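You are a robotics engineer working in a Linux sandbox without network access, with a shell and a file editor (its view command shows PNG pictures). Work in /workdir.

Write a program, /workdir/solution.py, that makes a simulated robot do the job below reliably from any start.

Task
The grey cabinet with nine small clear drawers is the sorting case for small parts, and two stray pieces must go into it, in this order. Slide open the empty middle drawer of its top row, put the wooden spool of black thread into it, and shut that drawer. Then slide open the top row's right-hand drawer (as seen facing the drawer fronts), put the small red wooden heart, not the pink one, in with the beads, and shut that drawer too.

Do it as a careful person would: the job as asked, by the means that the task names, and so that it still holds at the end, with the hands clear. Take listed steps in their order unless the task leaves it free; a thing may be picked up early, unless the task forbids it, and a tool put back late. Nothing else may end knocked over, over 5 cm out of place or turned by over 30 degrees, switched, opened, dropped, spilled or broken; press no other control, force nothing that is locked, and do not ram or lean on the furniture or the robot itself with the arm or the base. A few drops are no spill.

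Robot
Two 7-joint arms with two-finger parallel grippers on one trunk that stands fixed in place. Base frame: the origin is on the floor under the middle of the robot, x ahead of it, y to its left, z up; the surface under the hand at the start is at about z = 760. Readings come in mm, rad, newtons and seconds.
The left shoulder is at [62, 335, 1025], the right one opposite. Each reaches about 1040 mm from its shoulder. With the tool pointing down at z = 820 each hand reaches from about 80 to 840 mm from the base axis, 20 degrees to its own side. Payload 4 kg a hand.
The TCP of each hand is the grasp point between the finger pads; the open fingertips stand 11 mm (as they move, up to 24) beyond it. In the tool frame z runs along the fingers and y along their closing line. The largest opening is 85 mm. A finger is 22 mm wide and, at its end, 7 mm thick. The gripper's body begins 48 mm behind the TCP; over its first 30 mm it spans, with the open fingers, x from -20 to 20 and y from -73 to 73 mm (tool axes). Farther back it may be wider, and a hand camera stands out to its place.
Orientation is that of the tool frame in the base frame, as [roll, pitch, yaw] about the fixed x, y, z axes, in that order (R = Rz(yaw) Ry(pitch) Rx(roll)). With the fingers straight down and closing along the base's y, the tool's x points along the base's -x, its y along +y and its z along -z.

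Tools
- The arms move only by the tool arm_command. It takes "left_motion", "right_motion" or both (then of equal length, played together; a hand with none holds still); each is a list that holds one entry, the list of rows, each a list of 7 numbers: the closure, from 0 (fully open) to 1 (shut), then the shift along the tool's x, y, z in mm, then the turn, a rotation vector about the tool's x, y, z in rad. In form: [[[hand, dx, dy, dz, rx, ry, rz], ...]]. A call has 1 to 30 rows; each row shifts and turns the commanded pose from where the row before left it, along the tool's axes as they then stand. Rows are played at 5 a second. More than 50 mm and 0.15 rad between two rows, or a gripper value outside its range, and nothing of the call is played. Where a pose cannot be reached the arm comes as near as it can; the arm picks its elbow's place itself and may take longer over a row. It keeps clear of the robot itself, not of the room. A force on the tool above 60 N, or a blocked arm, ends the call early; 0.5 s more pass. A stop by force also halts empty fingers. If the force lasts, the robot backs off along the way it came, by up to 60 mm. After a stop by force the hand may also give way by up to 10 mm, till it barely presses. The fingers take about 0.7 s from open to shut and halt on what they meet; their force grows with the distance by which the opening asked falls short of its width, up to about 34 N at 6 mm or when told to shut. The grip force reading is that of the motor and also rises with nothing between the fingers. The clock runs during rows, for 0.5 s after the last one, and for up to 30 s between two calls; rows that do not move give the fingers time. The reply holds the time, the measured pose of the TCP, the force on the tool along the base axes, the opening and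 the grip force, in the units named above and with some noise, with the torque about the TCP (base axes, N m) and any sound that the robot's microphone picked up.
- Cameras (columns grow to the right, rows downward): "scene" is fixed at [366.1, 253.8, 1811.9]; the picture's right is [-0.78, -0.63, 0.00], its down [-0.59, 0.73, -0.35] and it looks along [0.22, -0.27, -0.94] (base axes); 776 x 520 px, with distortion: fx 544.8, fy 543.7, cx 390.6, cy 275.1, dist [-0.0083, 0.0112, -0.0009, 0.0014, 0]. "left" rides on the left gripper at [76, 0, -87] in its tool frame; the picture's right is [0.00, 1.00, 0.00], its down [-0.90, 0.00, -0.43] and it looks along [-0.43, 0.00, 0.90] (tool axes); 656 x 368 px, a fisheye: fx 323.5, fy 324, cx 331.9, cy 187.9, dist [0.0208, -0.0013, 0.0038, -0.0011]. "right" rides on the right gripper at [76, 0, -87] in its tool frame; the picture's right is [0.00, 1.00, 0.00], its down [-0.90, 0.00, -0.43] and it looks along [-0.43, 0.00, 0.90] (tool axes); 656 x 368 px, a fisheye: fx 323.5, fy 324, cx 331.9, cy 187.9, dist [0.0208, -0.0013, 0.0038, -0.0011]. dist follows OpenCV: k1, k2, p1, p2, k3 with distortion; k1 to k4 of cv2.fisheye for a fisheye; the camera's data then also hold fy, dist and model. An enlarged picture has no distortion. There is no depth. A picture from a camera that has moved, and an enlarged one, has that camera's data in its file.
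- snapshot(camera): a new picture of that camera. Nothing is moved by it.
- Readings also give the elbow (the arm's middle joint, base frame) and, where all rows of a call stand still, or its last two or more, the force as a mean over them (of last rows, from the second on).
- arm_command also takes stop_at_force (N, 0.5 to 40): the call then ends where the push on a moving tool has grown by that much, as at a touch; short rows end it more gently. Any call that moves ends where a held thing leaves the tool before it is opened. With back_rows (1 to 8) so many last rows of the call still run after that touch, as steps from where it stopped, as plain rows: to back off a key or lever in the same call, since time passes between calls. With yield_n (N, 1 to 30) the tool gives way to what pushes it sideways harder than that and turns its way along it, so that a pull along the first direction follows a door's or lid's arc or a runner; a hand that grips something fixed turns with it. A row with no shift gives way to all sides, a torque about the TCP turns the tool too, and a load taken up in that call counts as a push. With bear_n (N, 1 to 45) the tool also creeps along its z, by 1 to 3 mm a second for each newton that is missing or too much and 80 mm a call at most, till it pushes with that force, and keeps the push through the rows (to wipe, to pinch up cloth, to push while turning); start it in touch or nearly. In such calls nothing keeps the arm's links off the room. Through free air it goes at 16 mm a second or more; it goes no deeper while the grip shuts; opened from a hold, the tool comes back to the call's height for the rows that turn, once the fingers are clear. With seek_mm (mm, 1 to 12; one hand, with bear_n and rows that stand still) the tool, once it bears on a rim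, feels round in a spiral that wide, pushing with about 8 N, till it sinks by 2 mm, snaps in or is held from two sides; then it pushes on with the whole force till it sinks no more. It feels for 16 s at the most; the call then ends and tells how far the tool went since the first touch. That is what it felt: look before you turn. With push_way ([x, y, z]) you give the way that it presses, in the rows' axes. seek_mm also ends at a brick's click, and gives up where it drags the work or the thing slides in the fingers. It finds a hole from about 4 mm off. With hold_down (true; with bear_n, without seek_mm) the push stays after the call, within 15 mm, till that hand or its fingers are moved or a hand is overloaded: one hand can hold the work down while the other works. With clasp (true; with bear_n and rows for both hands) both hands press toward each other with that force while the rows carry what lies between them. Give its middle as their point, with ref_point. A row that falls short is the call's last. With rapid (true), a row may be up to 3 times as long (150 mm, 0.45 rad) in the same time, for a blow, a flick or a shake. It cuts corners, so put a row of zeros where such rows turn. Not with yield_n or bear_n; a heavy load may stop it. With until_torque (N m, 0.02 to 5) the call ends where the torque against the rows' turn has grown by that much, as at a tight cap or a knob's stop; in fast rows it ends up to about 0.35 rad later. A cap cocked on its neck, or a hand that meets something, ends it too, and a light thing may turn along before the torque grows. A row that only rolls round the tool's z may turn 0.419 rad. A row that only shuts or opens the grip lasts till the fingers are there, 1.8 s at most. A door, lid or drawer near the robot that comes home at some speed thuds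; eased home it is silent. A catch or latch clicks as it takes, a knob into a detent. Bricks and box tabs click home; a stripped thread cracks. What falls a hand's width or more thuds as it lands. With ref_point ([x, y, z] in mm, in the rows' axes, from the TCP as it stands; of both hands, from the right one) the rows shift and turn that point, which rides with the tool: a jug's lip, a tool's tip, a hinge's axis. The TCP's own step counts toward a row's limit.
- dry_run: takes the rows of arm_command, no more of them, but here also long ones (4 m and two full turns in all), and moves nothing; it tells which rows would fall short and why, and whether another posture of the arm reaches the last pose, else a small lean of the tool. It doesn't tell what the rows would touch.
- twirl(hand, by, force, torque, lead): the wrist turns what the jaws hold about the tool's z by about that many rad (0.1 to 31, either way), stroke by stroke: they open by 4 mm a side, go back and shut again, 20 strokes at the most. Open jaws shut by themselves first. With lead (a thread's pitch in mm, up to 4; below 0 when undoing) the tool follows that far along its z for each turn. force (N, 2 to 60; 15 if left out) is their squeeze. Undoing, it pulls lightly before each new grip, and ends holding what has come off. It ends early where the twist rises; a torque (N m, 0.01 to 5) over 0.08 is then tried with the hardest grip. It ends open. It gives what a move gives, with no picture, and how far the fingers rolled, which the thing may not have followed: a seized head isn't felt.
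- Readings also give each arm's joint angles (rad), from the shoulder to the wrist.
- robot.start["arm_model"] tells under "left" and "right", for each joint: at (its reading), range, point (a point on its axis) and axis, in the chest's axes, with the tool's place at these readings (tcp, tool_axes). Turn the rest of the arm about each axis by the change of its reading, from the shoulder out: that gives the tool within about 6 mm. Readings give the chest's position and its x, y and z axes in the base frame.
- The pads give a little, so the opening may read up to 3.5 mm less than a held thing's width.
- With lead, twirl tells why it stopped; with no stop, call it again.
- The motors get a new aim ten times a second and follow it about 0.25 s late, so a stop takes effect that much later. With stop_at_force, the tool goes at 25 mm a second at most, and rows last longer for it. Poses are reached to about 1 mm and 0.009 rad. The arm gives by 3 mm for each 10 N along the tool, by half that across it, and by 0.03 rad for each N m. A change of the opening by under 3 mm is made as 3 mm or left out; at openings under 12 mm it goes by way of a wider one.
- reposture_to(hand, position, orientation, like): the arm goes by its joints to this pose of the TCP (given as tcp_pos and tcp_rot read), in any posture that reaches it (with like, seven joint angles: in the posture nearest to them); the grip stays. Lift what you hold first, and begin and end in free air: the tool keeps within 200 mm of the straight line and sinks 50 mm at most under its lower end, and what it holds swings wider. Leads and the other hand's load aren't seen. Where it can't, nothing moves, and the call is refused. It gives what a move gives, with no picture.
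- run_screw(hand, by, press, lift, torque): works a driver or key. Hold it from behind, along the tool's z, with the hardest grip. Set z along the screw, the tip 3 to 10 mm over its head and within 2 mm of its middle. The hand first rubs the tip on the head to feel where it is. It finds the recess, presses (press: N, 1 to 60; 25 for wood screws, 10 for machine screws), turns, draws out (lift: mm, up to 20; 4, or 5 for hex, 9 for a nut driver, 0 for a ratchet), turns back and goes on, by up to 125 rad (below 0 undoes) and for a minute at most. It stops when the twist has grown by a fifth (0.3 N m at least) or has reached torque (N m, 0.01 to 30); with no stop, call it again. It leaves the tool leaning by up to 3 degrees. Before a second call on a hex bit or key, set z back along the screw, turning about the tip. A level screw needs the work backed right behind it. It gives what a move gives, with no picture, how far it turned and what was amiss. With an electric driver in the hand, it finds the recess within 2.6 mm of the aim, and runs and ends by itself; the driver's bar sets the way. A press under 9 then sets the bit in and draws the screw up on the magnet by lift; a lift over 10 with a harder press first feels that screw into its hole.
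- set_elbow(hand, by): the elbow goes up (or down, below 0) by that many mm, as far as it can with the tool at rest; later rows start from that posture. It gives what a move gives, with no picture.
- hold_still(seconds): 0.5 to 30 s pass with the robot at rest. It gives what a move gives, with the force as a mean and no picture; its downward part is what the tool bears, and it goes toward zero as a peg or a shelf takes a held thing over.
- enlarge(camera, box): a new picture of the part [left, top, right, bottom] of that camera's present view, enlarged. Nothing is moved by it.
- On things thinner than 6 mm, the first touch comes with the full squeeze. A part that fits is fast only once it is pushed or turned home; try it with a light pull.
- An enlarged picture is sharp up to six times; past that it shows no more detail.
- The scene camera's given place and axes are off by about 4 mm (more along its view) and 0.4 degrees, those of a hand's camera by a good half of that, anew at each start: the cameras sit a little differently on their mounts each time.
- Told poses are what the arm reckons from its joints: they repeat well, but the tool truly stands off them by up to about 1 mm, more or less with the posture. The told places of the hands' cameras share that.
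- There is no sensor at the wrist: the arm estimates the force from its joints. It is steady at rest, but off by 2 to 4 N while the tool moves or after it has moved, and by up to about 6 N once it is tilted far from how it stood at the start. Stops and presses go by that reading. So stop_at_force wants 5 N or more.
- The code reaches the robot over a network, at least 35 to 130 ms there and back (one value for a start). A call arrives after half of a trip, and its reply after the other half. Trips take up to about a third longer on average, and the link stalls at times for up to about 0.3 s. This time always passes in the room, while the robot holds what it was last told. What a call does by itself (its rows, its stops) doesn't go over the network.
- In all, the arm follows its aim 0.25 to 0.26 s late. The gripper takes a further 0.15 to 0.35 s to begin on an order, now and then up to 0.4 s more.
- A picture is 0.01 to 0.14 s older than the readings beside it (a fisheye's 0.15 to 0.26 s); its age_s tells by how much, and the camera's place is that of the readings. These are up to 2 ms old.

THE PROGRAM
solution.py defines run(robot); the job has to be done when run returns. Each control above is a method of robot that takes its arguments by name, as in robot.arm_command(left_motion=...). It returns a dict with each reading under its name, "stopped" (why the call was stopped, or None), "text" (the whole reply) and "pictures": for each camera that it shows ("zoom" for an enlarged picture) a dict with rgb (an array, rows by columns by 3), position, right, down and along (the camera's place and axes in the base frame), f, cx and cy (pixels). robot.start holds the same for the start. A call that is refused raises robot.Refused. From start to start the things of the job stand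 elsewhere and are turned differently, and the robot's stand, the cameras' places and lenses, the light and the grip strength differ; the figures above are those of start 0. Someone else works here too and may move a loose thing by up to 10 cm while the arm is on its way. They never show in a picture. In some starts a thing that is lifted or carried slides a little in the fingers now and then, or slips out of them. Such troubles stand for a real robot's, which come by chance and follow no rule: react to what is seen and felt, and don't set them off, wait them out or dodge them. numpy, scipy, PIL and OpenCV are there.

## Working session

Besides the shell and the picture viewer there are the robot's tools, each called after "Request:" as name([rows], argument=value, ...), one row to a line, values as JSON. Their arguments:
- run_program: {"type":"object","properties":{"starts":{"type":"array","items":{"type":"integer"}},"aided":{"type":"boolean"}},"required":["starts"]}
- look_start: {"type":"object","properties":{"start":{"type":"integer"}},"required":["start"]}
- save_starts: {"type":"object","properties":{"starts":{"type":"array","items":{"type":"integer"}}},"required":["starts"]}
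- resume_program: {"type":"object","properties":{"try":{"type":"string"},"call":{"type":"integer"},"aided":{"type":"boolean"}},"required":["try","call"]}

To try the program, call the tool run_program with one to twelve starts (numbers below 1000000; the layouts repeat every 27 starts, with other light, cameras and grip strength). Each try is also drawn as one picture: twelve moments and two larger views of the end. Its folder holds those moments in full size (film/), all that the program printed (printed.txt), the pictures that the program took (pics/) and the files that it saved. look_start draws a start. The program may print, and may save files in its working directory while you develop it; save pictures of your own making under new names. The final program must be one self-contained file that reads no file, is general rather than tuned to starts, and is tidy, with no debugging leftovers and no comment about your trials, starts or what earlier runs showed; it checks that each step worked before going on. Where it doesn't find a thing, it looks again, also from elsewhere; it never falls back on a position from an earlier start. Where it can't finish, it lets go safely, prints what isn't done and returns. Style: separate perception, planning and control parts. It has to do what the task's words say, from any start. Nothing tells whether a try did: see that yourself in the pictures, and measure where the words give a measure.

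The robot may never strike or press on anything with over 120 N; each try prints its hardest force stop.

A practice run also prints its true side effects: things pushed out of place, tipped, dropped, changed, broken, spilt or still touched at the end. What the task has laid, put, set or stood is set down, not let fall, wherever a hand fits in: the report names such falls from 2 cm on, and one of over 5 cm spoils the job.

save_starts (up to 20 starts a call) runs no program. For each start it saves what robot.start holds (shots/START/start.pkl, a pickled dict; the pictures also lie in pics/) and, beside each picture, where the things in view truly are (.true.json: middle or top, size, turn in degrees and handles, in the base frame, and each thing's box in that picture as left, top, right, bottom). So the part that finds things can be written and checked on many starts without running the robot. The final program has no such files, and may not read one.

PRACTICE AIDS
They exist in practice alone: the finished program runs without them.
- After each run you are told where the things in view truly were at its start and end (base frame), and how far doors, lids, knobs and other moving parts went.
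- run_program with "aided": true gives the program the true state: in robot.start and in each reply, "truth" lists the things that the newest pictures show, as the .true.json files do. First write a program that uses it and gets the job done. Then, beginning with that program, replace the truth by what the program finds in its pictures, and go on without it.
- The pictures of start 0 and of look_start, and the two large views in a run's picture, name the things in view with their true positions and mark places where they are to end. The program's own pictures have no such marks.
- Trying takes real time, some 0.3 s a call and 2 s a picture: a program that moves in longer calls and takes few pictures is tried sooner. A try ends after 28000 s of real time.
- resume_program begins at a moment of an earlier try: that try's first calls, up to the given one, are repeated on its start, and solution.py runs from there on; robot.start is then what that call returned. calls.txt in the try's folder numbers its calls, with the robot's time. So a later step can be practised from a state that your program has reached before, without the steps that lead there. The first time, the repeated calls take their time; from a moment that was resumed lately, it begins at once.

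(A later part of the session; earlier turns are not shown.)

```bash
cd /workdir && ls && wc -l src/*.py && cat dev/build.sh && cat dev/shove.py && ls runs | tail -20
```

```text
dev
pics
runs
shots
solution.py
src
start0
view
   13 src/10_head.py
  187 src/20_geometry.py
   59 src/30_picture.py
  154 src/31_cabinet.py
  142 src/32_pieces.py
  415 src/40_planning.py
  182 src/50_control.py
  339 src/60_job.py
 1491 total
#!/bin/sh
cd /workdir; cat src/*.py "$@" > solution.py; python3 -c "import ast;ast.parse(open('solution.py').read())"; wc -l solution.py


# ---- dev only: skip the spool, and first shove the heart to an awkward place ----
_stow=Job.stow; _shut=Job.shut; _done=[]
def _sstow(self,piece):
    if piece is SPOOL: return
    if not _done:
        _done.append(1)
        s=self.find(HEART); x,y,_=self.cabinet.pose.to_local(s.pose.p)
        k=int(abs(sum(self.robot.start['left_tcp_pos'])*10))%4
        ways=[[(-17,-100)],[(-30,-150)],[(-60,-203),(-5,-203)],[(-60,-208),(45,-208)]][k]
        end=self.cabinet.pose.to_base([*ways[-1],2.5])
        st=plan_stroke({'right':self.arms['right']},self.cabinet,replace(s,pose=Pose(end,s.pose.R)))
        d=(s.pose.p-end)*[1,1,0]; st=replace(st,above=st.above.moved(d),lowest=st.lowest.moved(d))
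        h=self.hands['right']; self.travel(h,st.start,[st.lowest]); h.grip(0.0); h.move(st.above.backed(20),stride=15.); h.feel(st.above,5.); h.feel(st.lowest,1.,force=5.)
        p=h.aim.moved(-2.5*UP); h.play(h.steps([p]+[p.moved((self.cabinet.pose.to_base([*w,0])-s.pose.p)*[1,1,0]) for w in ways],7.))
        h.move(h.aim.moved(12*UP),stride=6.); h.move(h.aim.backed(70),stride=15.); h.grip(85.)
        LOG('INJECTED shove to',end.round()); self.last_seen[HEART]=end
    _stow(self,piece)
Job.stow=_sstow; Job.shut=lambda s,p: p is HEART and _shut(s,p)
016_start64
016_start65
016_start67
016_start68
016_start70
016_start72
017_start118
017_start120
017_start124
017_start127
017_start130
017_start131
017_start132
018_start130
019_start130
019_start54
019_start56
019_start58
019_start61
020_start130
```

```bash
cd /workdir && cat src/60_job.py && cat src/50_control.py
```

```text
# ======================================================================================
# The job
# ======================================================================================

class Job:
    def __init__(self, robot):
        self.robot = robot
        self.hands = {name: Hand(robot, name) for name in SIDES}
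        self.arms = {name: hand.arm for name, hand in self.hands.items()}
        self.cabinet = None
        self.pictures = []     # not yet searched for every piece; they give hints only
        self.last_seen = {}    # piece -> where it was last seen or held
        self.failed = []       # grasps that did not work
        self.released = set()  # pieces that left the hand in or over their drawer

    def other(self, hand):
        return self.hands["right" if hand.name == "left" else "left"]

    # ---- Getting about ---------------------------------------------------------------

    def go_home(self, hand):
        """Brings a hand to its place at the side, in the posture that ways start from."""
        arm = hand.arm
        if not hand.aim.near(arm.home, 5.0, 0.05):
            route, _ = plan_route(arm, hand.joints, self.cabinet, hand.shape, hand.aim, arm.home)
            route = route or next(clear_routes(arm, self.cabinet, hand.shape, hand.aim, arm.home), None)
            if route is None:
                raise Trouble(f"the {hand.name} hand has no clear way back")
            hand.opening = hand.opening if hand.grasp else FULL_OPENING
            hand.play(hand.steps(route, 35.0))
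        if not hand.aim.near(arm.home, 5.0, 0.05) or np.abs(hand.joints - HOME_JOINTS).max() > 0.35:
            if hand.pose.p[2] < TABLE_Z + 150 or hand.pose.p[0] > self.cabinet.x - 150:
                hand.move(hand.aim.moved([-60.0, 0.0, max(0.0, arm.home.p[2] + 60 - hand.pose.p[2])]))
            hand.reposture(arm.home, HOME_JOINTS)

    def clear_way(self, hand, goal, then):
        """A route through free air, from which `then` can be followed; the other hand makes room."""
        if not self.other(hand).grasp:
            self.go_home(self.other(hand))
        route, _ = plan_route(hand.arm, hand.joints, self.cabinet, hand.shape, hand.aim, goal, then)
        if route is None:
            self.go_home(hand)
            route, _ = plan_route(hand.arm, hand.joints, self.cabinet, hand.shape, hand.aim, goal, then)
        if route is None:
            raise Trouble(f"the {hand.name} hand has no way to {goal.p.round()}")
        return route

    def travel(self, hand, goal, then=()):
        hand.move(*self.clear_way(hand, goal, then))
        hand.correct_aim()
        if not hand.grasp:
            hand.raise_elbow()

    # ---- The cabinet -----------------------------------------------------------------

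    def overview(self, hand, pose):
        """A picture with the wrist turned over, and the cabinet in it; None if it isn't there."""
        hand.reposture(pose, SURVEY_JOINTS)
        data = hand.snapshot()
        hand.reposture(hand.arm.home, HOME_JOINTS)
        rough = search_cabinet(Picture(data))
        return (data, rough) if len(measure_labels(Picture(data), rough, 8.0)) >= 5 else None

    def calibrate(self, hand, overview):
        """Adds a view from the front, and finds how the hand's camera sits and how it sees white."""
        self.cabinet = self.cabinet or overview[1]
        for view in front_views(self.cabinet, MIDDLE):
            self.travel(hand, view)
            data = hand.snapshot()
            result = calibrate_mount([overview, (data, search_cabinet(Picture(data)))])
            if result:
                hand.mount, self.cabinet = result
                hand.white = measure_white(hand.picture(data), self.cabinet)
                self.pictures += [hand.picture(overview[0]), hand.picture(data)]
                break
        self.go_home(hand)
        return result is not None

    def survey(self):
        """Finds the cabinet, and with it how each hand's camera sits."""
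        waiting = list(self.hands.values())
        for poses in zip(*(survey_poses(hand.arm) for hand in self.hands.values())):
            views = [(hand, self.overview(hand, pose))
                     for hand, pose in zip(self.hands.values(), poses) if hand in waiting]
            waiting = [hand for hand, view in views if not (view and self.calibrate(hand, view))]
            if not waiting:
                return
        raise Trouble("the cabinet is not seen by both hands")

    def look_at_drawer(self, hand, column):
        """Measures where the cabinet stands and how far the drawer is out."""
        for view in front_views(self.cabinet, column):
            self.travel(hand, view, [tab_pose(self.cabinet, column)])
            picture = hand.picture()
            found = (fit_cabinet(picture, self.cabinet, column)
                     or fit_cabinet(picture, replace(search_cabinet(picture), slides=self.cabinet.slides), column))
            if found:
                self.cabinet = found
                return picture
        raise Trouble("the drawer fronts are not seen")

    def slide(self, hand, column, opened):
        """Opens or shuts a top drawer, and sees that it is so."""
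        for stroke in range(5):
            self.look_at_drawer(hand, column)
            out, inward = self.cabinet.out(column), self.cabinet.pose.R[:, 0]
            if out >= OPEN_ENOUGH if opened else out <= SHUT_ENOUGH:
                return
            if stroke < 4:
                shift = (out - (OPEN_SLIDE if opened else SHUT_SLIDE)) * inward
                made = hand.pull_tab(tab_pose(self.cabinet, column), shift)
                self.cabinet = self.cabinet.with_slide(column, max(0.0, out - made @ inward))
        raise Trouble(f"the drawer does not {'open' if opened else 'shut'}")

    # ---- Finding a piece -------------------------------------------------------------

    def look_at(self, point, distance):
        """A picture of a place by the hand that sees it best; None if neither can."""
        views = cheapest_first((cost, (hand, pose)) for hand in self.hands.values()
                               for cost, pose in view_poses(hand.arm, self.cabinet, point, distance))
        for hand, pose in views[:6]:
            if plan_route(hand.arm, HOME_JOINTS, self.cabinet, hand_shape(FULL_OPENING), hand.arm.home, pose)[0]:
                self.travel(hand, pose)
                return hand.picture()
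        return None

    def hints(self, piece, pictures):
        """Places that look like the piece, those that most pictures agree on first."""
        found = [s for picture in pictures if picture
                 for s in find_piece(picture, piece, self.cabinet) if s.match > 0.5]
        votes = [sum(other.match - 0.4 for other in found if np.linalg.norm(other.pose.p - s.pose.p) < 25) + s.match
                 for s in found]
        return [s.pose.p for s in cheapest_first(zip(np.negative(votes), found))]

    def places_to_inspect(self, piece):
        """Ever wider guesses at where the piece is; each look is only taken when its turn comes."""
        if piece in self.last_seen:
            yield self.last_seen[piece]
            if self.cabinet.out(piece.column) > 30:
                yield self.cabinet.at(piece.column, 0, self.cabinet.out(piece.column) / 2, 0.0, FLOOR_Z + 10)
        else:
            yield from self.hints(piece, self.pictures)[:3]
        for hand in self.hands.values():
            self.go_home(hand)
        scene = Picture(self.robot.snapshot(camera="scene")["pictures"]["scene"])
        yield from self.hints(piece, [scene] + [hand.picture() for hand in self.hands.values()])[:4]
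        for point in search_points(self.cabinet):
            yield from self.hints(piece, [self.look_at(point, 380.0)])[:2]

    def sight(self, piece, picture):
        """The piece, if a picture shows it beyond doubt and from close by."""
        for sighting in find_piece(picture, piece, self.cabinet):
            if sighting.sure and np.linalg.norm(sighting.pose.p - picture.pose.p) < 430:
                self.last_seen[piece] = sighting.pose.p
                return sighting
        return None

    def note_slip(self, piece):
        """After a slip, the piece is first sought straight below where it happened."""
        for hand in self.hands.values():
            if hand.lost_at is not None:
                below, hand.lost_at = np.append(hand.lost_at[:2], TABLE_Z + 10), None
                if self.cabinet.in_drawer(piece.column, below + FLOOR_Z * UP):
                    below += FLOOR_Z * UP
                    self.released.add(piece)
                self.last_seen[piece] = below

    def find(self, piece):
        self.note_slip(piece)
        inspected = []
        for point in self.places_to_inspect(piece):
            if sum(np.linalg.norm(point - other) < 30 for other in inspected) < 2:
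                picture = self.look_at(point, 230.0 if point[2] > TABLE_Z + FLOOR_Z else 300.0)
                sighting = picture and self.sight(piece, picture)
                if sighting:
                    return sighting
                inspected.append(point)
        return None

    # ---- Moving a piece --------------------------------------------------------------

    def choose_grasp(self, sighting, cabinet, current=None):
        """The best grasp that can be carried through; it keeps to the current one where it can.

        There is none at a place where several have failed.
        """
        def bias(grasp):
            cost = 8.0 * sum(grasp.pose.near(other.pose, 20.0, 0.5) for other in self.failed)
            return cost + (2.0 if current and not grasp.pose.near(current.pose, 200.0, 0.08) else 0.0)

        if sum(np.linalg.norm(grasp.pose.p - sighting.pose.p) < 40 for grasp in self.failed) >= 3:
            return None
        for grasp in ranked_grasps(self.arms, cabinet, sighting, bias)[:12]:
            arm = self.arms[grasp.hand]
            if can_carry(arm, HOME_JOINTS, cabinet, arm.home, grasp):
                return grasp
        return None

    def pick(self, grasp):
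        """Takes the piece, after a look from just above it has shown it where the grasp expects it."""
        for _ in range(4):
            hand = self.hands[grasp.hand]
            hand.opening = FULL_OPENING
            if not can_carry(hand.arm, hand.joints, self.cabinet, hand.aim, grasp):
                self.go_home(hand)
            self.travel(hand, grasp.look, [grasp.pose])
            sighting = self.sight(grasp.piece, hand.picture())
            aimed, grasp = grasp, sighting and self.choose_grasp(sighting, self.cabinet, grasp)
            if grasp is None:
                self.failed.append(aimed)
                raise Trouble(f"the {aimed.piece.name} is no longer seen where it can be taken")
            if grasp.hand == aimed.hand and grasp.pose.near(aimed.pose, 12.0, 0.2):
                if hand.take(grasp):
                    return hand
                self.failed.append(grasp)
                break
        raise Trouble(f"the fingers missed the {grasp.piece.name}")

    def put(self, hand):
        """Sets the held piece down in its open drawer. True if it is then seen there."""
        hand.rest()
        piece = hand.grasp.piece
        _, place = plan_placement(hand.arm, self.cabinet, hand.grasp)
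        if place is None:
            raise Trouble(f"the hand does not fit into the drawer with the {piece.name}")
        low, *rest = low_approach(self.cabinet, hand.grasp, hand.aim, place)
        if plan_route(hand.arm, hand.joints, self.cabinet, hand.shape, hand.aim, low, rest)[0]:
            self.travel(hand, low, rest)
        if abs(hand.width - hand.held_width) > 0.6:
            raise Trouble(f"the {piece.name} has slid in the fingers and is taken anew")
        hand.move(*self.clear_way(hand, over_rim(place), [place]), place.moved(40 * UP))
        hand.correct_aim()
        if not hand.set_down(place, leeway=BEAD_HEIGHT + 6):
            raise Trouble(f"the {piece.name} met something on its way into the drawer")
        self.released.add(piece)
        self.last_seen[piece] = place.p
        hand.grip(FULL_OPENING)
        sighting = self.sight(piece, hand.picture())
        return bool(sighting and sighting.stowed)

    def put_back(self, hand):
        """Sets a held piece down on the table: at the side or, if it can't get there, right below."""
        try:
            self.travel(hand, waiting_pose(hand.arm, self.cabinet, hand.grasp))
        finally:
            if hand.grasp:
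                self.last_seen[hand.grasp.piece] = np.append(hand.aim.p[:2], TABLE_Z + 10)
                hand.set_down(on_table(hand.grasp, hand.aim), leeway=np.inf)

    def draw_out(self, sighting):
        """Draws a piece over the table into the open."""
        stroke = plan_stroke(self.arms, self.cabinet, sighting)
        if stroke is None:
            raise Trouble(f"the {sighting.piece.name} lies out of reach")
        hand = self.hands[stroke.hand]
        self.travel(hand, stroke.start, [stroke.lowest, stroke.lowest.moved(stroke.shift)])
        self.last_seen[sighting.piece] = sighting.pose.p + stroke.shift
        hand.draw_out(stroke)

    def bring(self, sighting):
        """Opens the drawer and puts the piece in; one that the drawer would cover is taken first."""
        piece = sighting.piece
        opener = self.hands[piece.hand]
        late, early = (self.choose_grasp(sighting, self.cabinet.with_slide(piece.column, slide))
                       for slide in (OPEN_SLIDE, 0.0))
        if late and (early is None or late.cost < early.cost + 2):
            if self.cabinet.out(piece.column) < OPEN_ENOUGH:
                self.slide(opener, piece.column, opened=True)
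            return self.put(self.pick(late))
        if self.cabinet.out(piece.column) > SHUT_ENOUGH:
            self.slide(opener, piece.column, opened=False)
        if early is None:
            self.draw_out(sighting)
            raise Trouble(f"the {piece.name} lay where no hand could take it")
        hand = self.pick(early)
        self.travel(hand, waiting_pose(hand.arm, self.cabinet, hand.grasp))
        self.slide(self.other(hand), piece.column, opened=True)
        return self.put(hand)

    def stow(self, piece):
        """Finds the piece and, unless it is in its drawer already, brings it there."""
        sighting = self.find(piece)
        if sighting is None:
            if piece not in self.released:
                raise Hopeless(f"the {piece.name} is nowhere to be seen")
            print(f"The {piece.name} went into its drawer, but is not seen there.")
        elif not sighting.stowed:
            self.released.discard(piece)
            if not self.bring(sighting):
                raise Trouble(f"the {piece.name} is not seen in its drawer")

    def shut(self, piece):
        self.slide(self.hands[piece.hand], piece.column, opened=False)

    # ---- Keeping at it ---------------------------------------------------------------

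    def free_hands(self):
        for hand in self.hands.values():
            if hand.grasp:
                self.put_back(hand)
            if hand.opening < FULL_OPENING:
                hand.grip(FULL_OPENING)

    def persist(self, step, tries=8):
        for _ in range(tries):
            try:
                self.free_hands()
                return step()
            except Trouble as trouble:
                print(f"Trouble: {trouble}.")
        raise Hopeless("a step went wrong time and again")

    def withdraw(self):
        if self.cabinet:
            for hand in self.hands.values():
                self.go_home(hand)


def run(robot):
    job = Job(robot)
    steps = [("find the cabinet", job.survey),
             ("put the spool into the top middle drawer", lambda: job.stow(SPOOL)),
             ("shut the top middle drawer", lambda: job.shut(SPOOL)),
             ("put the red heart into the top right drawer", lambda: job.stow(HEART)),
             ("shut the top right drawer", lambda: job.shut(HEART)),
             ("see that the top middle drawer has stayed shut", lambda: job.shut(SPOOL))]
    try:
        while steps:
            job.persist(steps[0][1])
            steps.pop(0)
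        print("Done: both pieces are in their drawers, and the drawers are shut.")
    except (Hopeless, robot.Refused) as reason:
        print(f"Stopped: {reason}. Not done: {'; '.join(name for name, _ in steps)}.")
    try:
        job.persist(job.withdraw, tries=3)
    except (Hopeless, robot.Refused) as reason:
        print(f"The hands are not withdrawn: {reason}.")


# ======================================================================================
# Control
# ======================================================================================

class Hand:
    """One arm with its gripper and its camera."""

    def __init__(self, robot, name):
        self.robot, self.name, self.arm = robot, name, Arm(robot.start, name)
        self.mount, self.white = np.zeros(6), np.ones(3)
        self.grasp = None      # how it holds a piece, while it does
        self.held_width = 0.0  # the opening at which it took that piece
        self.lost_at = None    # where a piece has just slipped out of it
        self.read(robot.start)
        self.aim, self.opening = self.pose, FULL_OPENING

    @property
    def shape(self):
        return self.grasp.shape if self.grasp else hand_shape(self.opening)

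    def read(self, reply):
        self.pose = Pose(np.array(reply[f"{self.name}_tcp_pos"], float),
                         Rotation.from_euler("xyz", reply[f"{self.name}_tcp_rot"]).as_matrix())
        self.joints = np.array(reply[f"{self.name}_joint angles"], float)
        self.width, self.stopped = reply[f"{self.name}_gripper_width"], reply["stopped"]

    def correct_aim(self):
        """In free air: takes out the error that long ways leave between the aim and the true place."""
        if np.linalg.norm(self.pose.p - self.aim.p) > 1.0:
            self.aim = Pose(self.pose.p, self.aim.R)

    def check_hold(self):
        if self.grasp and self.width < 10:
            piece, self.grasp, self.lost_at = self.grasp.piece, None, self.pose.p
            raise Trouble(f"the {piece.name} slipped out of the {self.name} hand")

    def play(self, poses, **options):
        """Runs through the poses, one to a row. False if the arm was stopped or fell short."""
        closure = float(np.clip(1 - self.opening / FULL_OPENING, 0, 1))
        for first in range(0, len(poses), 30):
            part, rows = poses[first:first + 30], []
            for last, pose in zip([self.aim] + part, part):
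                shift, rotation = last.gap(pose)
                rows.append([closure, *(last.R.T @ shift).tolist(), *rotation.tolist()])
            self.read(self.robot.arm_command(**{f"{self.name}_motion": [rows]}, **options))
            arrived = not self.stopped and self.pose.near(part[-1], 8.0, 0.05)
            self.aim = part[-1] if arrived else self.pose
            self.check_hold()
            if not arrived:
                return False
        return True

    def steps(self, goals, stride):
        """Poses along straight lines through the goals, eased at the ends of each."""
        stride = min(stride, 22.0) if self.grasp else stride
        poses, ramp = [], [0.4] if stride > 3 else []
        for start, goal in zip([self.aim, *goals], goals):
            shift, rotation = start.gap(goal)
            rows = max(np.linalg.norm(shift) / stride, np.linalg.norm(rotation) / 0.13)
            if rows > 0.01:
                sizes = np.cumsum(ramp + [1.0] * int(np.ceil(rows)) + ramp)
                poses += [start.toward(goal, share) for share in sizes / sizes[-1]]
        return poses

    def move(self, *goals, stride=35.0):
        if not self.play(self.steps(goals, stride)):
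            raise Trouble(f"the {self.name} arm did not get through: {self.stopped or 'it fell short'}")

    def feel(self, goal, stride, force=6.0):
        """Moves slowly toward the goal and stops at a touch. True if it got there untouched."""
        return self.play(self.steps([goal], stride), stop_at_force=force)

    def reposture(self, pose, joints):
        try:
            self.read(self.robot.reposture_to(
                hand=self.name, position=pose.p.tolist(), like=joints.tolist(),
                orientation=Rotation.from_matrix(pose.R).as_euler("xyz").tolist()))
        except self.robot.Refused as refusal:
            raise Trouble(f"the {self.name} arm cannot change its posture: {refusal}") from refusal
        self.aim = pose if self.pose.near(pose, 5.0, 0.03) else self.pose
        self.check_hold()

    def raise_elbow(self):
        """Long ways let the elbow sink toward the trunk; this takes it back up."""
        if self.joints[2] > 0.5:
            self.read(self.robot.set_elbow(hand=self.name, by=200.0))

    def grip(self, opening):
        self.opening = opening
        self.play([self.aim] * 2)

    def release(self):
        opening, self.grasp = self.grasp.release, None
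        self.grip(opening)

    def rest(self):
        self.read(self.robot.hold_still(seconds=0.5))
        self.correct_aim()
        self.check_hold()

    def snapshot(self):
        self.rest()
        return self.robot.snapshot(camera=self.name)["pictures"][self.name]

    def picture(self, data=None):
        return Picture(data or self.snapshot(), self.mount, self.white)

    def take(self, grasp):
        """From the grasp's look pose: closes on the piece and lifts it. False if that failed."""
        self.opening = grasp.opening
        self.move(grasp.look, grasp.pose.backed(35), stride=15.0)
        above = grasp.pose.moved(6 * UP) if grasp.piece is HEART else grasp.pose
        if self.feel(above, 5.0) and (grasp.piece is not HEART or self.find_table(grasp)):
            self.grip(0.0)
            if grasp.fits(self.width):
                self.grasp, self.held_width = replace(grasp, width=max(self.width, grasp.width - 2)), self.width
            else:
                self.grip(grasp.opening)
        self.draw_back(grasp.lifted)
        return self.grasp is not None

    def draw_back(self, pose):
        """Leaves a tight place, and does so even if the piece is lost on the way."""
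        try:
            self.move(pose, stride=12.0)
        except Trouble:
            self.move(pose, stride=12.0)
            raise

    def find_table(self, grasp):
        """Touches the table, then rises by as much as the fingertips sink in closing, and a little."""
        sinking = (fingertip(grasp.width) - fingertip(grasp.opening)) * np.cos(grasp.tilt)
        self.feel(grasp.pose.moved(-10 * UP), 1.0, force=5.0)
        height = self.pose.p[2] + sinking + 0.9 - grasp.pose.p[2]
        if not self.stopped or height > 3.0:
            return False
        self.aim = self.pose
        self.move(grasp.pose.moved(height * UP), stride=3.0)
        return True

    def set_down(self, pose, leeway):
        """Lowers the held piece to the pose, or till it touches, and lets go.

        If it touches more than `leeway` above the pose, it is kept, and the result is False.
        """
        try:
            if self.feel(pose.moved(16 * UP), 5.0):
                self.feel(pose, 1.5, force=5.0)
            if self.pose.p[2] < pose.p[2] + leeway:
                self.release()
        finally:
            self.draw_back(Pose(np.append(self.aim.p[:2], over_rim(pose).p[2]), self.aim.R))
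        return self.grasp is None

    def draw_out(self, stroke):
        """From the stroke's start: presses lightly on what the fingertips meet, and draws it along."""
        self.grip(0.0)
        self.move(stroke.start, stroke.above.backed(20), stride=15.0)
        if self.feel(stroke.above, 5.0) and not self.feel(stroke.lowest, 1.0, force=5.0):
            pressed = self.aim.moved(-2.5 * UP)
            self.play(self.steps([pressed, pressed.moved(stroke.shift)], 7.0))
            self.move(self.aim.moved(12 * UP), stride=6.0)
        self.move(self.aim.backed(LOOK_BACK), stride=15.0)

    def pull_tab(self, pinch, shift):
        """Pinches a drawer's tab, moves it by the shift and lets go. Returns the shift that it made."""
        away = 30 * np.cross(pinch.R[:, 1], UP) + 5 * UP
        self.opening = FULL_OPENING
        self.move(pinch.moved(away))
        made = np.zeros(3)
        if self.feel(pinch, 5.0):
            self.grip(0.0)
            if abs(self.width - TAB_WIDTH) < 6:
                length = np.linalg.norm(shift)
                if self.play(self.steps([pinch.moved(shift * max(0.0, 1 - 8 / length))], 7.0)):
                    self.play(self.steps([pinch.moved(shift)], 2.0))
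                made = self.pose.p - pinch.p
            self.grip(FULL_OPENING)
        self.move(self.aim.moved(away), stride=15.0)
        return made
```

```bash
cd /workdir && cat src/10_head.py src/20_geometry.py src/30_picture.py src/31_cabinet.py src/32_pieces.py
```

```text
"""Put the thread spool and the red heart into their drawers of the sorting cabinet.

Parts: geometry and models, perception, planning, control, and the job itself.
Lengths are in mm, angles in rad, forces in N, all in the base frame unless said otherwise.
"""
from dataclasses import dataclass, field, replace
from itertools import islice

import cv2
import numpy as np
from scipy.optimize import least_squares, minimize
from scipy.spatial.transform import Rotation


# ======================================================================================
# Geometry and models
# ======================================================================================

TABLE_Z = 760.0
UP = np.array([0.0, 0.0, 1.0])


class Trouble(Exception):
    """A step did not work out, but may when tried again."""


class Hopeless(Exception):
    """The job cannot be finished."""


def turn(vector):
    return Rotation.from_rotvec(vector).as_matrix()


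def turn_z(angle):
    c, s = np.cos(angle), np.sin(angle)
    return np.array([[c, -s, 0.0], [s, c, 0.0], [0.0, 0.0, 1.0]])


def wrap(angle):
    return (angle + np.pi) % (2 * np.pi) - np.pi


def midrange(values):
    return (values.min() + values.max()) / 2


def grid(*axes):
    """All combinations of the values on the axes, one to a row."""
    return np.stack(np.meshgrid(*axes, indexing="ij"), -1).reshape(-1, len(axes)).astype(float)


@dataclass(frozen=True)
class Pose:
    p: np.ndarray
    R: np.ndarray

    def to_base(self, points):
        return np.asarray(points, float) @ self.R.T + self.p

    def to_local(self, points):
        return (np.asarray(points, float) - self.p) @ self.R

    def moved(self, shift):
        return Pose(self.p + shift, self.R)

    def backed(self, distance):
        return self.moved(-distance * self.R[:, 2])

    def gap(self, other):
        """The shift (base axes) and the rotation vector (own axes) that lead to the other."""
        return other.p - self.p, Rotation.from_matrix(self.R.T @ other.R).as_rotvec()

    def near(self, other, distance, angle):
        shift, rotation = self.gap(other)
        return np.linalg.norm(shift) < distance and np.linalg.norm(rotation) < angle

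    def toward(self, other, share):
        shift, rotation = self.gap(other)
        return Pose(self.p + share * shift, self.R @ turn(share * rotation))


def tool_axes(tilt, heading):
    """Fingers `tilt` off straight down toward `heading`, closing level, camera ahead or on top."""
    c, s = np.cos(tilt), np.sin(tilt)
    return turn_z(heading) @ np.array([[c, 0.0, s], [0.0, -1.0, 0.0], [s, 0.0, -c]])


# The cabinet's frame: origin on the table under the middle of the drawer fronts,
# x into the cabinet, y to the left as seen from the front, z up.
MIDDLE, RIGHT = 0, -1
DRAWERS = [(column, row) for row in range(3) for column in (1, 0, -1)]
COLUMN_PITCH, ROW_PITCH = 116.0, 69.0
CABINET_DEPTH, CABINET_HALF_WIDTH, CABINET_HEIGHT = 148.0, 179.0, 220.0
LABEL_Z, LABEL_WIDTH, LABEL_HEIGHT = 194.7, 51.0, 14.0
TAB_Z, TAB_WIDTH, TAB_DEPTH = 184.0, 67.0, 18.0
FLOOR_Z, RIM_Z, INNER_HALF_WIDTH = 153.0, 210.0, 51.0
TRAVEL = 117.0
BEAD_HEIGHT, BEADS_DEPTH = 19.0, 58.0  # they lie at the front of the top right drawer


@dataclass(frozen=True)
class Cabinet:
    x: float
    y: float
    yaw: float
    slides: dict = field(default_factory=dict)  # column of the top row -> how far it is out

    @property
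    def pose(self):
        return Pose(np.array([self.x, self.y, TABLE_Z]), turn_z(self.yaw))

    def out(self, column, row=0):
        return self.slides.get(column, 0.0) if row == 0 else 0.0

    def with_slide(self, column, slide):
        return replace(self, slides={**self.slides, column: slide})

    def at(self, column, row, x, y, z):
        """A point of a drawer; x counts from its front, z as if it were in the top row."""
        return self.pose.to_base([x - self.out(column, row), y + column * COLUMN_PITCH,
                                  z - row * ROW_PITCH])

    def label(self, column, row=0):
        return self.at(column, row, 0.0, 0.0, LABEL_Z)

    def covers(self, point, margin=0.0):
        x, y, _ = self.pose.to_local(point)
        return -margin < x < CABINET_DEPTH + margin and abs(y) < CABINET_HALF_WIDTH + margin

    def in_drawer(self, column, point):
        """Whether a point lies inside the part of a top drawer that is pulled out."""
        x, y, z = self.pose.to_local(point) - [0, column * COLUMN_PITCH, 0]
        return -self.out(column) < x < 12 and abs(y) < INNER_HALF_WIDTH and FLOOR_Z < z < RIM_Z

    def among_beads(self, point):
        return self.in_drawer(RIGHT, point) and self.pose.to_local(point)[0] < BEADS_DEPTH - self.out(RIGHT)


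def circle(radius, z, count=24):
    angle = np.linspace(0, 2 * np.pi, count, endpoint=False)
    return np.column_stack([radius * np.cos(angle), radius * np.sin(angle), np.full(count, z)])


def heart_outline(z):
    t = np.linspace(0, 2 * np.pi, 48, endpoint=False)
    y = 13 * np.cos(t) - 5 * np.cos(2 * t) - 2 * np.cos(3 * t) - np.cos(4 * t) + 2.5
    return np.column_stack([16 * np.sin(t) * np.abs(np.sin(t)) ** 1.7, y, np.full(len(t), z)])


# A piece's frame has its origin in the middle. The spool's axis is z; the heart lies in
# the x-y plane with its tip toward -y.
SPOOL_RADIUS, SPOOL_LENGTH, FLANGE, BORE_RADIUS = 13.7, 43.0, 4.0, 2.5
THREAD_RADIUS, THREAD_LENGTH, BARREL_RADIUS = 11.6, 29.0, 8.0
HEART_THICKNESS = 5.0


@dataclass(frozen=True, eq=False)
class Piece:
    name: str
    column: int
    hand: str  # the one on its drawer's side
    hull: np.ndarray
    patches: list  # the middles of its patches of colour
    stances: list  # the turns with which it can rest


TIPPED = turn([np.pi / 2, 0.0, 0.0])
SPOOL = Piece("spool", MIDDLE, "left",
              np.vstack([circle(SPOOL_RADIUS, side * SPOOL_LENGTH / 2) for side in (-1, 1)]),
              [(0, 0, -20), (0, 0, 0), (0, 0, 20)], [np.eye(3), TIPPED])
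HEART = Piece("red heart", RIGHT, "right",
              np.vstack([heart_outline(side * HEART_THICKNESS / 2)[::2] for side in (-1, 1)]),
              [(0, 2, HEART_THICKNESS / 2)], [np.eye(3), TIPPED @ turn_z(np.radians(47)), TIPPED @ turn_z(np.pi)])


def resting_pose(piece, stance, level, x, y, yaw):
    return Pose(np.array([x, y, level - (piece.hull @ stance[2]).min()]), turn_z(yaw) @ stance)


def is_tipped(pose):
    """Whether a spool lies on its side, or a heart stands on its edge."""
    return abs(pose.R[2, 2]) < 0.5


@dataclass(frozen=True)
class Sighting:
    piece: Piece
    pose: Pose
    level: float  # height of what it rests on
    match: float  # 0 to 1, how well its model fits the picture

    @property
    def stowed(self):
        return self.level > TABLE_Z

    @property
    def sure(self):
        return self.match > (0.55 if self.piece is SPOOL else 0.72 if is_tipped(self.pose) else 0.78)


# ======================================================================================
# Perception
# ======================================================================================

class Picture:
    """A picture with its camera model; `mount` corrects the camera's told place, `white` its colour cast."""

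    def __init__(self, data, mount=np.zeros(6), white=np.ones(3)):
        self.rgb, self.white = data["rgb"], white
        u, _, vt = np.linalg.svd(np.array([data["right"], data["down"], data["along"]], float))
        told = (u @ vt).T
        self.pose = Pose(np.array(data["position"], float) + told @ mount[:3],
                         told @ turn(mount[3:]))
        self.focal = np.array([data["f"], data.get("fy", data["f"])], float)
        self.centre = np.array([data["cx"], data["cy"]], float)
        self.dist = np.array(data.get("dist", np.zeros(5)), float)
        self.fisheye = data.get("model") == "fisheye"

    def project(self, points):
        """Pixels of points; what lies behind the camera lands far outside the picture."""
        local, k = self.pose.to_local(points), self.dist
        if self.fisheye:
            radius = np.maximum(np.hypot(local[..., 0], local[..., 1]), 1e-9)
            angle = np.minimum(np.arctan2(radius, local[..., 2]), 1.5)
            a2 = angle * angle
            bent = angle * (1 + a2 * (k[0] + a2 * (k[1] + a2 * (k[2] + a2 * k[3]))))
            flat = local[..., :2] * (bent / radius)[..., None]
        else:
            ideal = np.clip(local[..., :2] / np.maximum(local[..., 2:], 1e-6), -1.2, 1.2)
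            x, y = ideal[..., 0], ideal[..., 1]
            r2 = x * x + y * y
            gain = 1 + r2 * (k[0] + r2 * (k[1] + r2 * k[4]))
            flat = np.stack([x * gain + 2 * k[2] * x * y + k[3] * (r2 + 2 * x * x),
                             y * gain + k[2] * (r2 + 2 * y * y) + 2 * k[3] * x * y], -1)
        return flat * self.focal + self.centre

    def on_level(self, pixel, z):
        """Where the ray through a pixel meets the level z; None if it doesn't."""
        flat = ((np.asarray(pixel, float) - self.centre) / self.focal).reshape(1, 1, 2)
        undistort = cv2.fisheye.undistortPoints if self.fisheye else cv2.undistortPoints
        ray = self.pose.R @ np.append(undistort(flat, np.eye(3), self.dist).ravel(), 1.0)
        if ray[2] > -0.2 or z > self.pose.p[2] - 20:
            return None
        return self.pose.p + ray * (z - self.pose.p[2]) / ray[2]

    def shows(self, points, margin=0.0):
        pixels = self.project(points)
        size = np.array(self.rgb.shape[1::-1])
        return np.all((pixels >= margin) & (pixels <= size - 1 - margin), -1)

    def sample(self, image, points):
        """Values of an image of this picture's size at a two-dimensional array of points."""
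        pixels = self.project(points).astype(np.float32)
        return cv2.remap(image, pixels, None, cv2.INTER_LINEAR, borderValue=0)

    def whiteness(self, blur):
        return cv2.GaussianBlur(self.rgb.min(2).astype(np.float32), (0, 0), blur)


# ---- The cabinet, by its white labels and tabs ---------------------------------------

def front_pattern():
    """Points on a top drawer's front with +1 where it is white and -1 where it is dark."""
    white = [[0, y, LABEL_Z + z] for y, z in ((-21, 0), (21, 0), (-10, 4), (10, 4))]
    white += [[-0.7 * TAB_DEPTH, y, TAB_Z] for y in (-26, 0, 26)]
    dark = [[0, y, LABEL_Z + 12] for y in (-16, 0, 16)]
    dark += [[0, y, LABEL_Z + 2] for y in (-43, -34, 34, 43)]
    return np.array(white + dark, float), np.array([1.0] * len(white) + [-1.0] * len(dark))


def correlation(values, signs):
    values = values - values.mean(-1, keepdims=True)
    return values @ signs / np.sqrt(((values ** 2).sum(-1) + 25.0 * len(signs)) * len(signs))


def search_cabinet(picture):
    """The rough place of the cabinet: where the pattern of its nine fronts fits best."""
    points, signs = front_pattern()
    points = np.vstack([points + [0, c * COLUMN_PITCH, -r * ROW_PITCH] for c, r in DRAWERS])
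    signs = np.tile(signs, len(DRAWERS))
    image = picture.whiteness(1.2)

    def best(places, yaws):
        places = np.column_stack([places, np.full(len(places), TABLE_Z)])
        fits = np.array([correlation(picture.sample(image, places[:, None] + points @ turn_z(yaw).T),
                                     signs) for yaw in yaws])
        i, j = np.unravel_index(fits.argmax(), fits.shape)
        return places[j, :2], yaws[i]

    place, yaw = best(grid(np.arange(560, 1000, 6), np.arange(-300, 301, 10)),
                      np.radians(np.arange(-32, 33, 4)))
    place, yaw = best(place + grid(np.arange(-12, 13, 2), np.arange(-12, 13, 2)),
                      yaw + np.radians(np.arange(-4, 5)))
    return Cabinet(place[0], place[1], yaw)


def search_slide(picture, cabinet, column):
    """Roughly how far a top drawer is out: where the edges of its label and tab show best."""
    edges = [([0, side * LABEL_WIDTH / 2, LABEL_Z + z], [0, side, 0]) for side in (-1, 1) for z in (-3, 3)]
    edges += [([0, y, LABEL_Z + LABEL_HEIGHT / 2], [0, 0, 0.7]) for y in (-21, 0, 21)]
    edges += [([-x * TAB_DEPTH, side * TAB_WIDTH / 2, TAB_Z], [0, side, 0]) for side in (-1, 1) for x in (0.5, 0.9)]
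    edges += [([-TAB_DEPTH, y, TAB_Z - 2], [0, 0, -1]) for y in (-27, 0, 27)]
    points, outward = np.array(edges, float).transpose(1, 0, 2)
    tries = grid(np.arange(-4.0, TRAVEL + 8), [-1.5, 0.0, 1.5], [0.0])
    local = points + [0, column * COLUMN_PITCH, 0] - tries[:, None]
    image = picture.whiteness(0.6)
    inside, outside = (picture.sample(image, cabinet.pose.to_base(local + step * outward)) for step in (-2, 2))
    return float(tries[np.sqrt(np.maximum(inside - outside, 0)).sum(1).argmax(), 0])


def measure_label(picture, image, cabinet, column, row, reach):
    """The pixel of a label's middle, from its outline near the expected place, or None."""
    step, edge = 0.5, 1.5
    middle, axes = cabinet.label(column, row), cabinet.pose.R
    ny, nz = round(LABEL_WIDTH / 2 / step), round(LABEL_HEIGHT / 2 / step)
    free, e = round(reach / step), round(edge / step)
    ys = np.arange(-ny - free - e, ny + free + e + 1) * step
    zs = np.arange(-nz - free - e, nz + free + e + 1) * step
    points = middle + ys[None, :, None] * axes[:, 1] + zs[:, None, None] * UP
    if not picture.shows(points[::len(zs) - 1, ::len(ys) - 1]).all():
        return None
    patch = picture.sample(image, points)
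    rise_z = cv2.blur(patch[2 * e:, e:-e] - patch[:-2 * e, e:-e], (2 * ny + 1, 1))
    rise_y = cv2.blur(patch[e:-e, 2 * e:] - patch[e:-e, :-2 * e], (1, 2 * nz - 3))
    n = 2 * free + 1
    top, bottom = -rise_z[2 * nz:, ny:ny + n], rise_z[:n, ny:ny + n]
    left, right = -rise_y[nz:nz + n, 2 * ny:], rise_y[nz:nz + n, :n]
    fit = top + 0.5 * bottom + left + right
    i, j = np.unravel_index(fit.argmax(), fit.shape)
    weakest = min(top[i, j], left[i, j], right[i, j])
    if not (0 < i < n - 1 and 0 < j < n - 1) or weakest < 0.08 * patch.max():
        return None

    def peak(before, at, after):
        return 0.5 * (before - after) / min(before - 2 * at + after, -1e-6)

    dz = (i - free + peak(*fit[i - 1:i + 2, j])) * step
    dy = (j - free + peak(*fit[i, j - 1:j + 2])) * step
    return picture.project(middle + dy * axes[:, 1] + dz * UP)


def measure_labels(picture, cabinet, reach, drawers=DRAWERS):
    image = picture.whiteness(0.5)
    found = {drawer: measure_label(picture, image, cabinet, *drawer, reach) for drawer in drawers}
    return {drawer: pixel for drawer, pixel in found.items() if pixel is not None}


def label_errors(picture, cabinet, labels):
    return picture.project([cabinet.label(*d) for d in labels]) - np.array(list(labels.values()))


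def fit_cabinet(picture, cabinet, column):
    """The cabinet near where it was, with the slide of one top drawer; None if not seen well."""
    def build(values):
        return Cabinet(*values[:3], {**cabinet.slides, column: values[3]})

    def refit(guess, labels):
        start, scale = np.array([guess.x, guess.y, guess.yaw, guess.out(column)]), np.array([1, 1, 0.005, 1])
        return build(least_squares(
            lambda v: np.append(label_errors(picture, build(v), labels), 0.01 * (v - start) / scale),
            start, x_scale=scale, loss="soft_l1", f_scale=0.7).x)

    beside = [drawer for drawer in DRAWERS if drawer[0] != column]
    labels = measure_labels(picture, cabinet, 8.0, beside)
    if len(labels) < 4:
        return None
    found = refit(cabinet, labels)
    found = found.with_slide(column, search_slide(picture, found, column))
    drawers = DRAWERS if found.out(column) < 10 else beside + [(column, 0)]
    for reach in (4.0, 2.5):
        labels = measure_labels(picture, found, reach, drawers)
        if len(labels) < 5:
            return None
        found = refit(found, labels)
    errors = np.linalg.norm(label_errors(picture, found, labels), axis=1)
    good = {drawer for drawer, error in zip(labels, errors) if error < 2.0}
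    return found if len(good) >= 5 and (column, 0) in good else None


def measure_white(picture, cabinet):
    """How white looks to the camera, from the blank ends of the labels."""
    ends = np.array([[cabinet.at(column, row, 0.0, y, LABEL_Z) for y in (-20, 20)] for column, row in DRAWERS])
    colour = np.median(picture.sample(picture.rgb, ends[picture.shows(ends)][None])[0], 0)
    return colour / colour.mean()


def calibrate_mount(views):
    """How a hand's camera truly sits, and the cabinet, from views with the wrist turned over.

    `views` holds pairs of a picture's data and the cabinet's rough place in that picture.
    Returns None if the labels are not seen well in all of them.
    """
    spread = np.array([3.0, 3.0, 3.0, 0.005, 0.005, 0.005])
    rough = views[-1][1]
    values = np.append([rough.x, rough.y, rough.yaw], np.zeros(6))
    measured = [(data, measure_labels(Picture(data), cabinet, 8.0)) for data, cabinet in views]

    def misfits(v):
        return [label_errors(Picture(data, v[3:]), Cabinet(*v[:3]), labels) for data, labels in measured]

    def errors(v):
        return np.append(np.vstack(misfits(v)) / 0.3, v[3:] / spread)

    for reach in (4.0, 2.5, 2.5):
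        if any(len(labels) < 4 for _, labels in measured):
            return None
        values = least_squares(errors, values, x_scale=np.append([1, 1, 0.005], spread), loss="soft_l1").x
        measured = [(data, measure_labels(Picture(data, values[3:]), Cabinet(*values[:3]), reach))
                    for data, _ in views]
    if any(len(labels) < 5 for _, labels in measured) or np.median(np.abs(np.vstack(misfits(values)))) > 0.6:
        return None
    return values[3:], Cabinet(*values[:3])

# ---- The pieces, by drawing their models over colour maps ----------------------------

def ramp(values, zero, one):
    return np.clip((values - zero) / (one - zero), 0.0, 1.0)


def hue_saturation_value(picture):
    smooth = cv2.GaussianBlur((picture.rgb / picture.white / 255).astype(np.float32), (0, 0), 0.6)
    hue, saturation, value = cv2.split(cv2.cvtColor(smooth, cv2.COLOR_RGB2HSV))
    return (hue + 180) % 360 - 180, saturation, value


def colour_maps(piece, picture):
    """How much each pixel looks like the piece's main colour, and like black thread."""
    hue, saturation, value = hue_saturation_value(picture)
    if piece is HEART:
        red = ramp(hue, -14, -8) * ramp(hue, 26, 14) * ramp(saturation, 0.28, 0.4)
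        return red * ramp(value, 0.06, 0.12), np.zeros_like(red)
    around = cv2.GaussianBlur(value, (0, 0), 25)
    black = ramp(value / np.maximum(around, 0.2), 0.75, 0.5) * ramp(saturation * value, 0.13, 0.08)
    wood = (ramp(hue, 8, 16) * ramp(hue, 58, 44) * ramp(saturation, 0.14, 0.24)
            * ramp(saturation, 0.8, 0.68))
    return wood * (1 - black), black


def faces(piece, pose, eye):
    """Outlines of the piece from back to front, each with the index of its colour map."""
    if piece is HEART:
        return [(0, heart_outline(HEART_THICKNESS * z)) for z in ((-0.4, 0.0, 0.4) if is_tipped(pose) else (0.5,))]
    near = 1.0 if pose.to_local(eye)[2] > 0 else -1.0
    end, inner = near * SPOOL_LENGTH / 2, near * (SPOOL_LENGTH / 2 - FLANGE)
    parts = [(0, SPOOL_RADIUS, -end, -inner), (1, THREAD_RADIUS, -near * THREAD_LENGTH / 2, inner),
             (0, SPOOL_RADIUS, inner, end), (1, BORE_RADIUS, end, end)]
    return [(colour, np.vstack([circle(r, a), circle(r, b)])) for colour, r, a, b in parts]


class Window:
    """The colour maps round a place, at a fixed scale, for drawing a piece's model on."""

    SIZE, MM_PER_PIXEL = 128, 0.8

    def __init__(self, picture, maps, piece, middle):
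        self.piece, self.eye = piece, picture.pose.p
        self.depth = np.linalg.norm(middle - self.eye)
        along = (middle - self.eye) / self.depth
        right = np.cross(picture.pose.R[:, 1], along)
        right /= np.linalg.norm(right)
        self.axes = np.column_stack([right, np.cross(along, right), along])
        steps = (np.arange(self.SIZE) - self.SIZE / 2) * self.MM_PER_PIXEL
        points = middle + steps[None, :, None] * right + steps[:, None, None] * self.axes[:, 1]
        self.main, self.black = (picture.sample(image, points) for image in maps)
        self.blur = max(0.8, 0.6 * self.depth / picture.focal[0] / self.MM_PER_PIXEL)

    def match(self, pose):
        """The overlap, over the union, of the drawn model and the colours in the picture."""
        drawn = np.zeros((self.SIZE, self.SIZE, 2), np.uint8)
        for colour, outline in faces(self.piece, pose, self.eye):
            local = (pose.to_base(outline) - self.eye) @ self.axes
            pixels = local[:, :2] / local[:, 2:] * self.depth / self.MM_PER_PIXEL + self.SIZE / 2
            pixels = np.round(pixels * 16).astype(np.int32)
            polygon = pixels if self.piece is HEART else cv2.convexHull(pixels)
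            cv2.fillPoly(drawn, [polygon], (0, 255) if colour else (255, 0), cv2.LINE_8, 4)
        near = cv2.dilate(drawn.max(2), np.ones((13, 13), np.uint8)) / np.float32(255)
        main, black = cv2.split(cv2.GaussianBlur(drawn / np.float32(255), (0, 0), self.blur))
        shared, union = np.minimum(main, self.main).sum(), np.maximum(main, self.main * near).sum()
        stray = (near * np.maximum(self.black - black, 0)).sum()
        both = (shared + np.minimum(black, self.black).sum()) / (union + black.sum() + 0.2 * stray + 1)
        return float(np.sqrt(both * shared / (union + 1)))


def fit_piece(picture, maps, piece, stance, level, pixel):
    """The best fit of the piece resting so on a level, with a patch of it at a pixel; or None."""
    starts = []
    for yaw in np.radians(np.arange(0, 360, 20)):
        for patch in resting_pose(piece, stance, level, 0.0, 0.0, yaw).to_base(piece.patches):
            point = picture.on_level(pixel, patch[2])
            if point is None:
                return None
            starts.append(np.append((point - patch)[:2], yaw))
    window = Window(picture, maps, piece, resting_pose(piece, stance, level, *np.mean(starts, 0)).p)

    def misfit(values):
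        return -window.match(resting_pose(piece, stance, level, *values))

    start = min(starts, key=misfit)
    if -misfit(start) < 0.25:
        return None
    simplex = np.vstack([start, start + np.diag([3.0, 3.0, 0.2])])
    result = minimize(misfit, start, method="Nelder-Mead",
                      options={"initial_simplex": simplex, "maxfev": 90, "xatol": 0.1, "fatol": 0.002})
    return Sighting(piece, resting_pose(piece, stance, level, *result.x), level, -result.fun)


def blobs(image):
    count, _, stats, centres = cv2.connectedComponentsWithStats((image > 0.5).astype(np.uint8))
    return [(centres[i], stats[i, cv2.CC_STAT_AREA]) for i in range(1, count)]


def hidden_by_cabinet(cabinet, eye, point):
    """Whether the line of sight passes through the cabinet, or through the beads on its way down."""
    x, y, z = cabinet.pose.to_local(point + np.linspace(0, 1, 150)[:, None] * (eye - point)).T
    body = (x > 14) & (x < CABINET_DEPTH) & (np.abs(y) < CABINET_HALF_WIDTH) & (z < CABINET_HEIGHT - 2)
    beads = ((np.abs(x + cabinet.out(RIGHT) - BEADS_DEPTH / 2) < BEADS_DEPTH / 2) & (z[0] < FLOOR_Z)
             & (np.abs(y - RIGHT * COLUMN_PITCH) < INNER_HALF_WIDTH) & (np.abs(z - FLOOR_Z - 10) < 10))
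    return bool(np.any(body | beads))


def supports(cabinet, piece):
    """Levels that the piece may rest on, each with a test of whether it reaches to a point."""
    found = [(TABLE_Z, lambda p: 250 < p[0] < 1100 and abs(p[1]) < 750 and not cabinet.covers(p))]
    if cabinet.out(piece.column) > 30:
        found.append((TABLE_Z + FLOOR_Z, lambda p: cabinet.in_drawer(piece.column, p) and not cabinet.among_beads(p)))
        if piece is HEART:
            found.append((TABLE_Z + FLOOR_Z + BEAD_HEIGHT, cabinet.among_beads))
    return found


def find_piece(picture, piece, cabinet):
    """All places in a picture that look like the piece, the best match first."""
    maps = colour_maps(piece, picture)
    seeds = [(pixel, area, 180 if piece is HEART else 35) for pixel, area in blobs(maps[0])]
    near_wood = cv2.dilate(maps[0], np.ones((7, 7), np.uint8))
    seeds += [(pixel, area, 300) for pixel, area in blobs(maps[1])
              if area < 40 or near_wood[round(pixel[1]), round(pixel[0])] < 0.5]
    found = []
    for pixel, area, least in seeds:
        fits = []
        for level, reaches in supports(cabinet, piece):
            point = picture.on_level(pixel, level + (3 if piece is HEART else 20))
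            if point is None or not reaches(point) or hidden_by_cabinet(cabinet, picture.pose.p, point):
                continue
            if least < area * (np.linalg.norm(point - picture.pose.p) / picture.focal[0]) ** 2 < 1600:
                stances = piece.stances[:1] if piece is HEART and level > TABLE_Z else piece.stances
                fits += [fit_piece(picture, maps, piece, stance, level, pixel) for stance in stances]
        found += sorted(filter(None, fits), key=lambda s: -s.match)[:1]
    distinct = []
    for sighting in sorted(found, key=lambda s: -s.match):
        if all(np.linalg.norm(sighting.pose.p - other.pose.p) > 25 for other in distinct):
            distinct.append(sighting)
    return distinct
```

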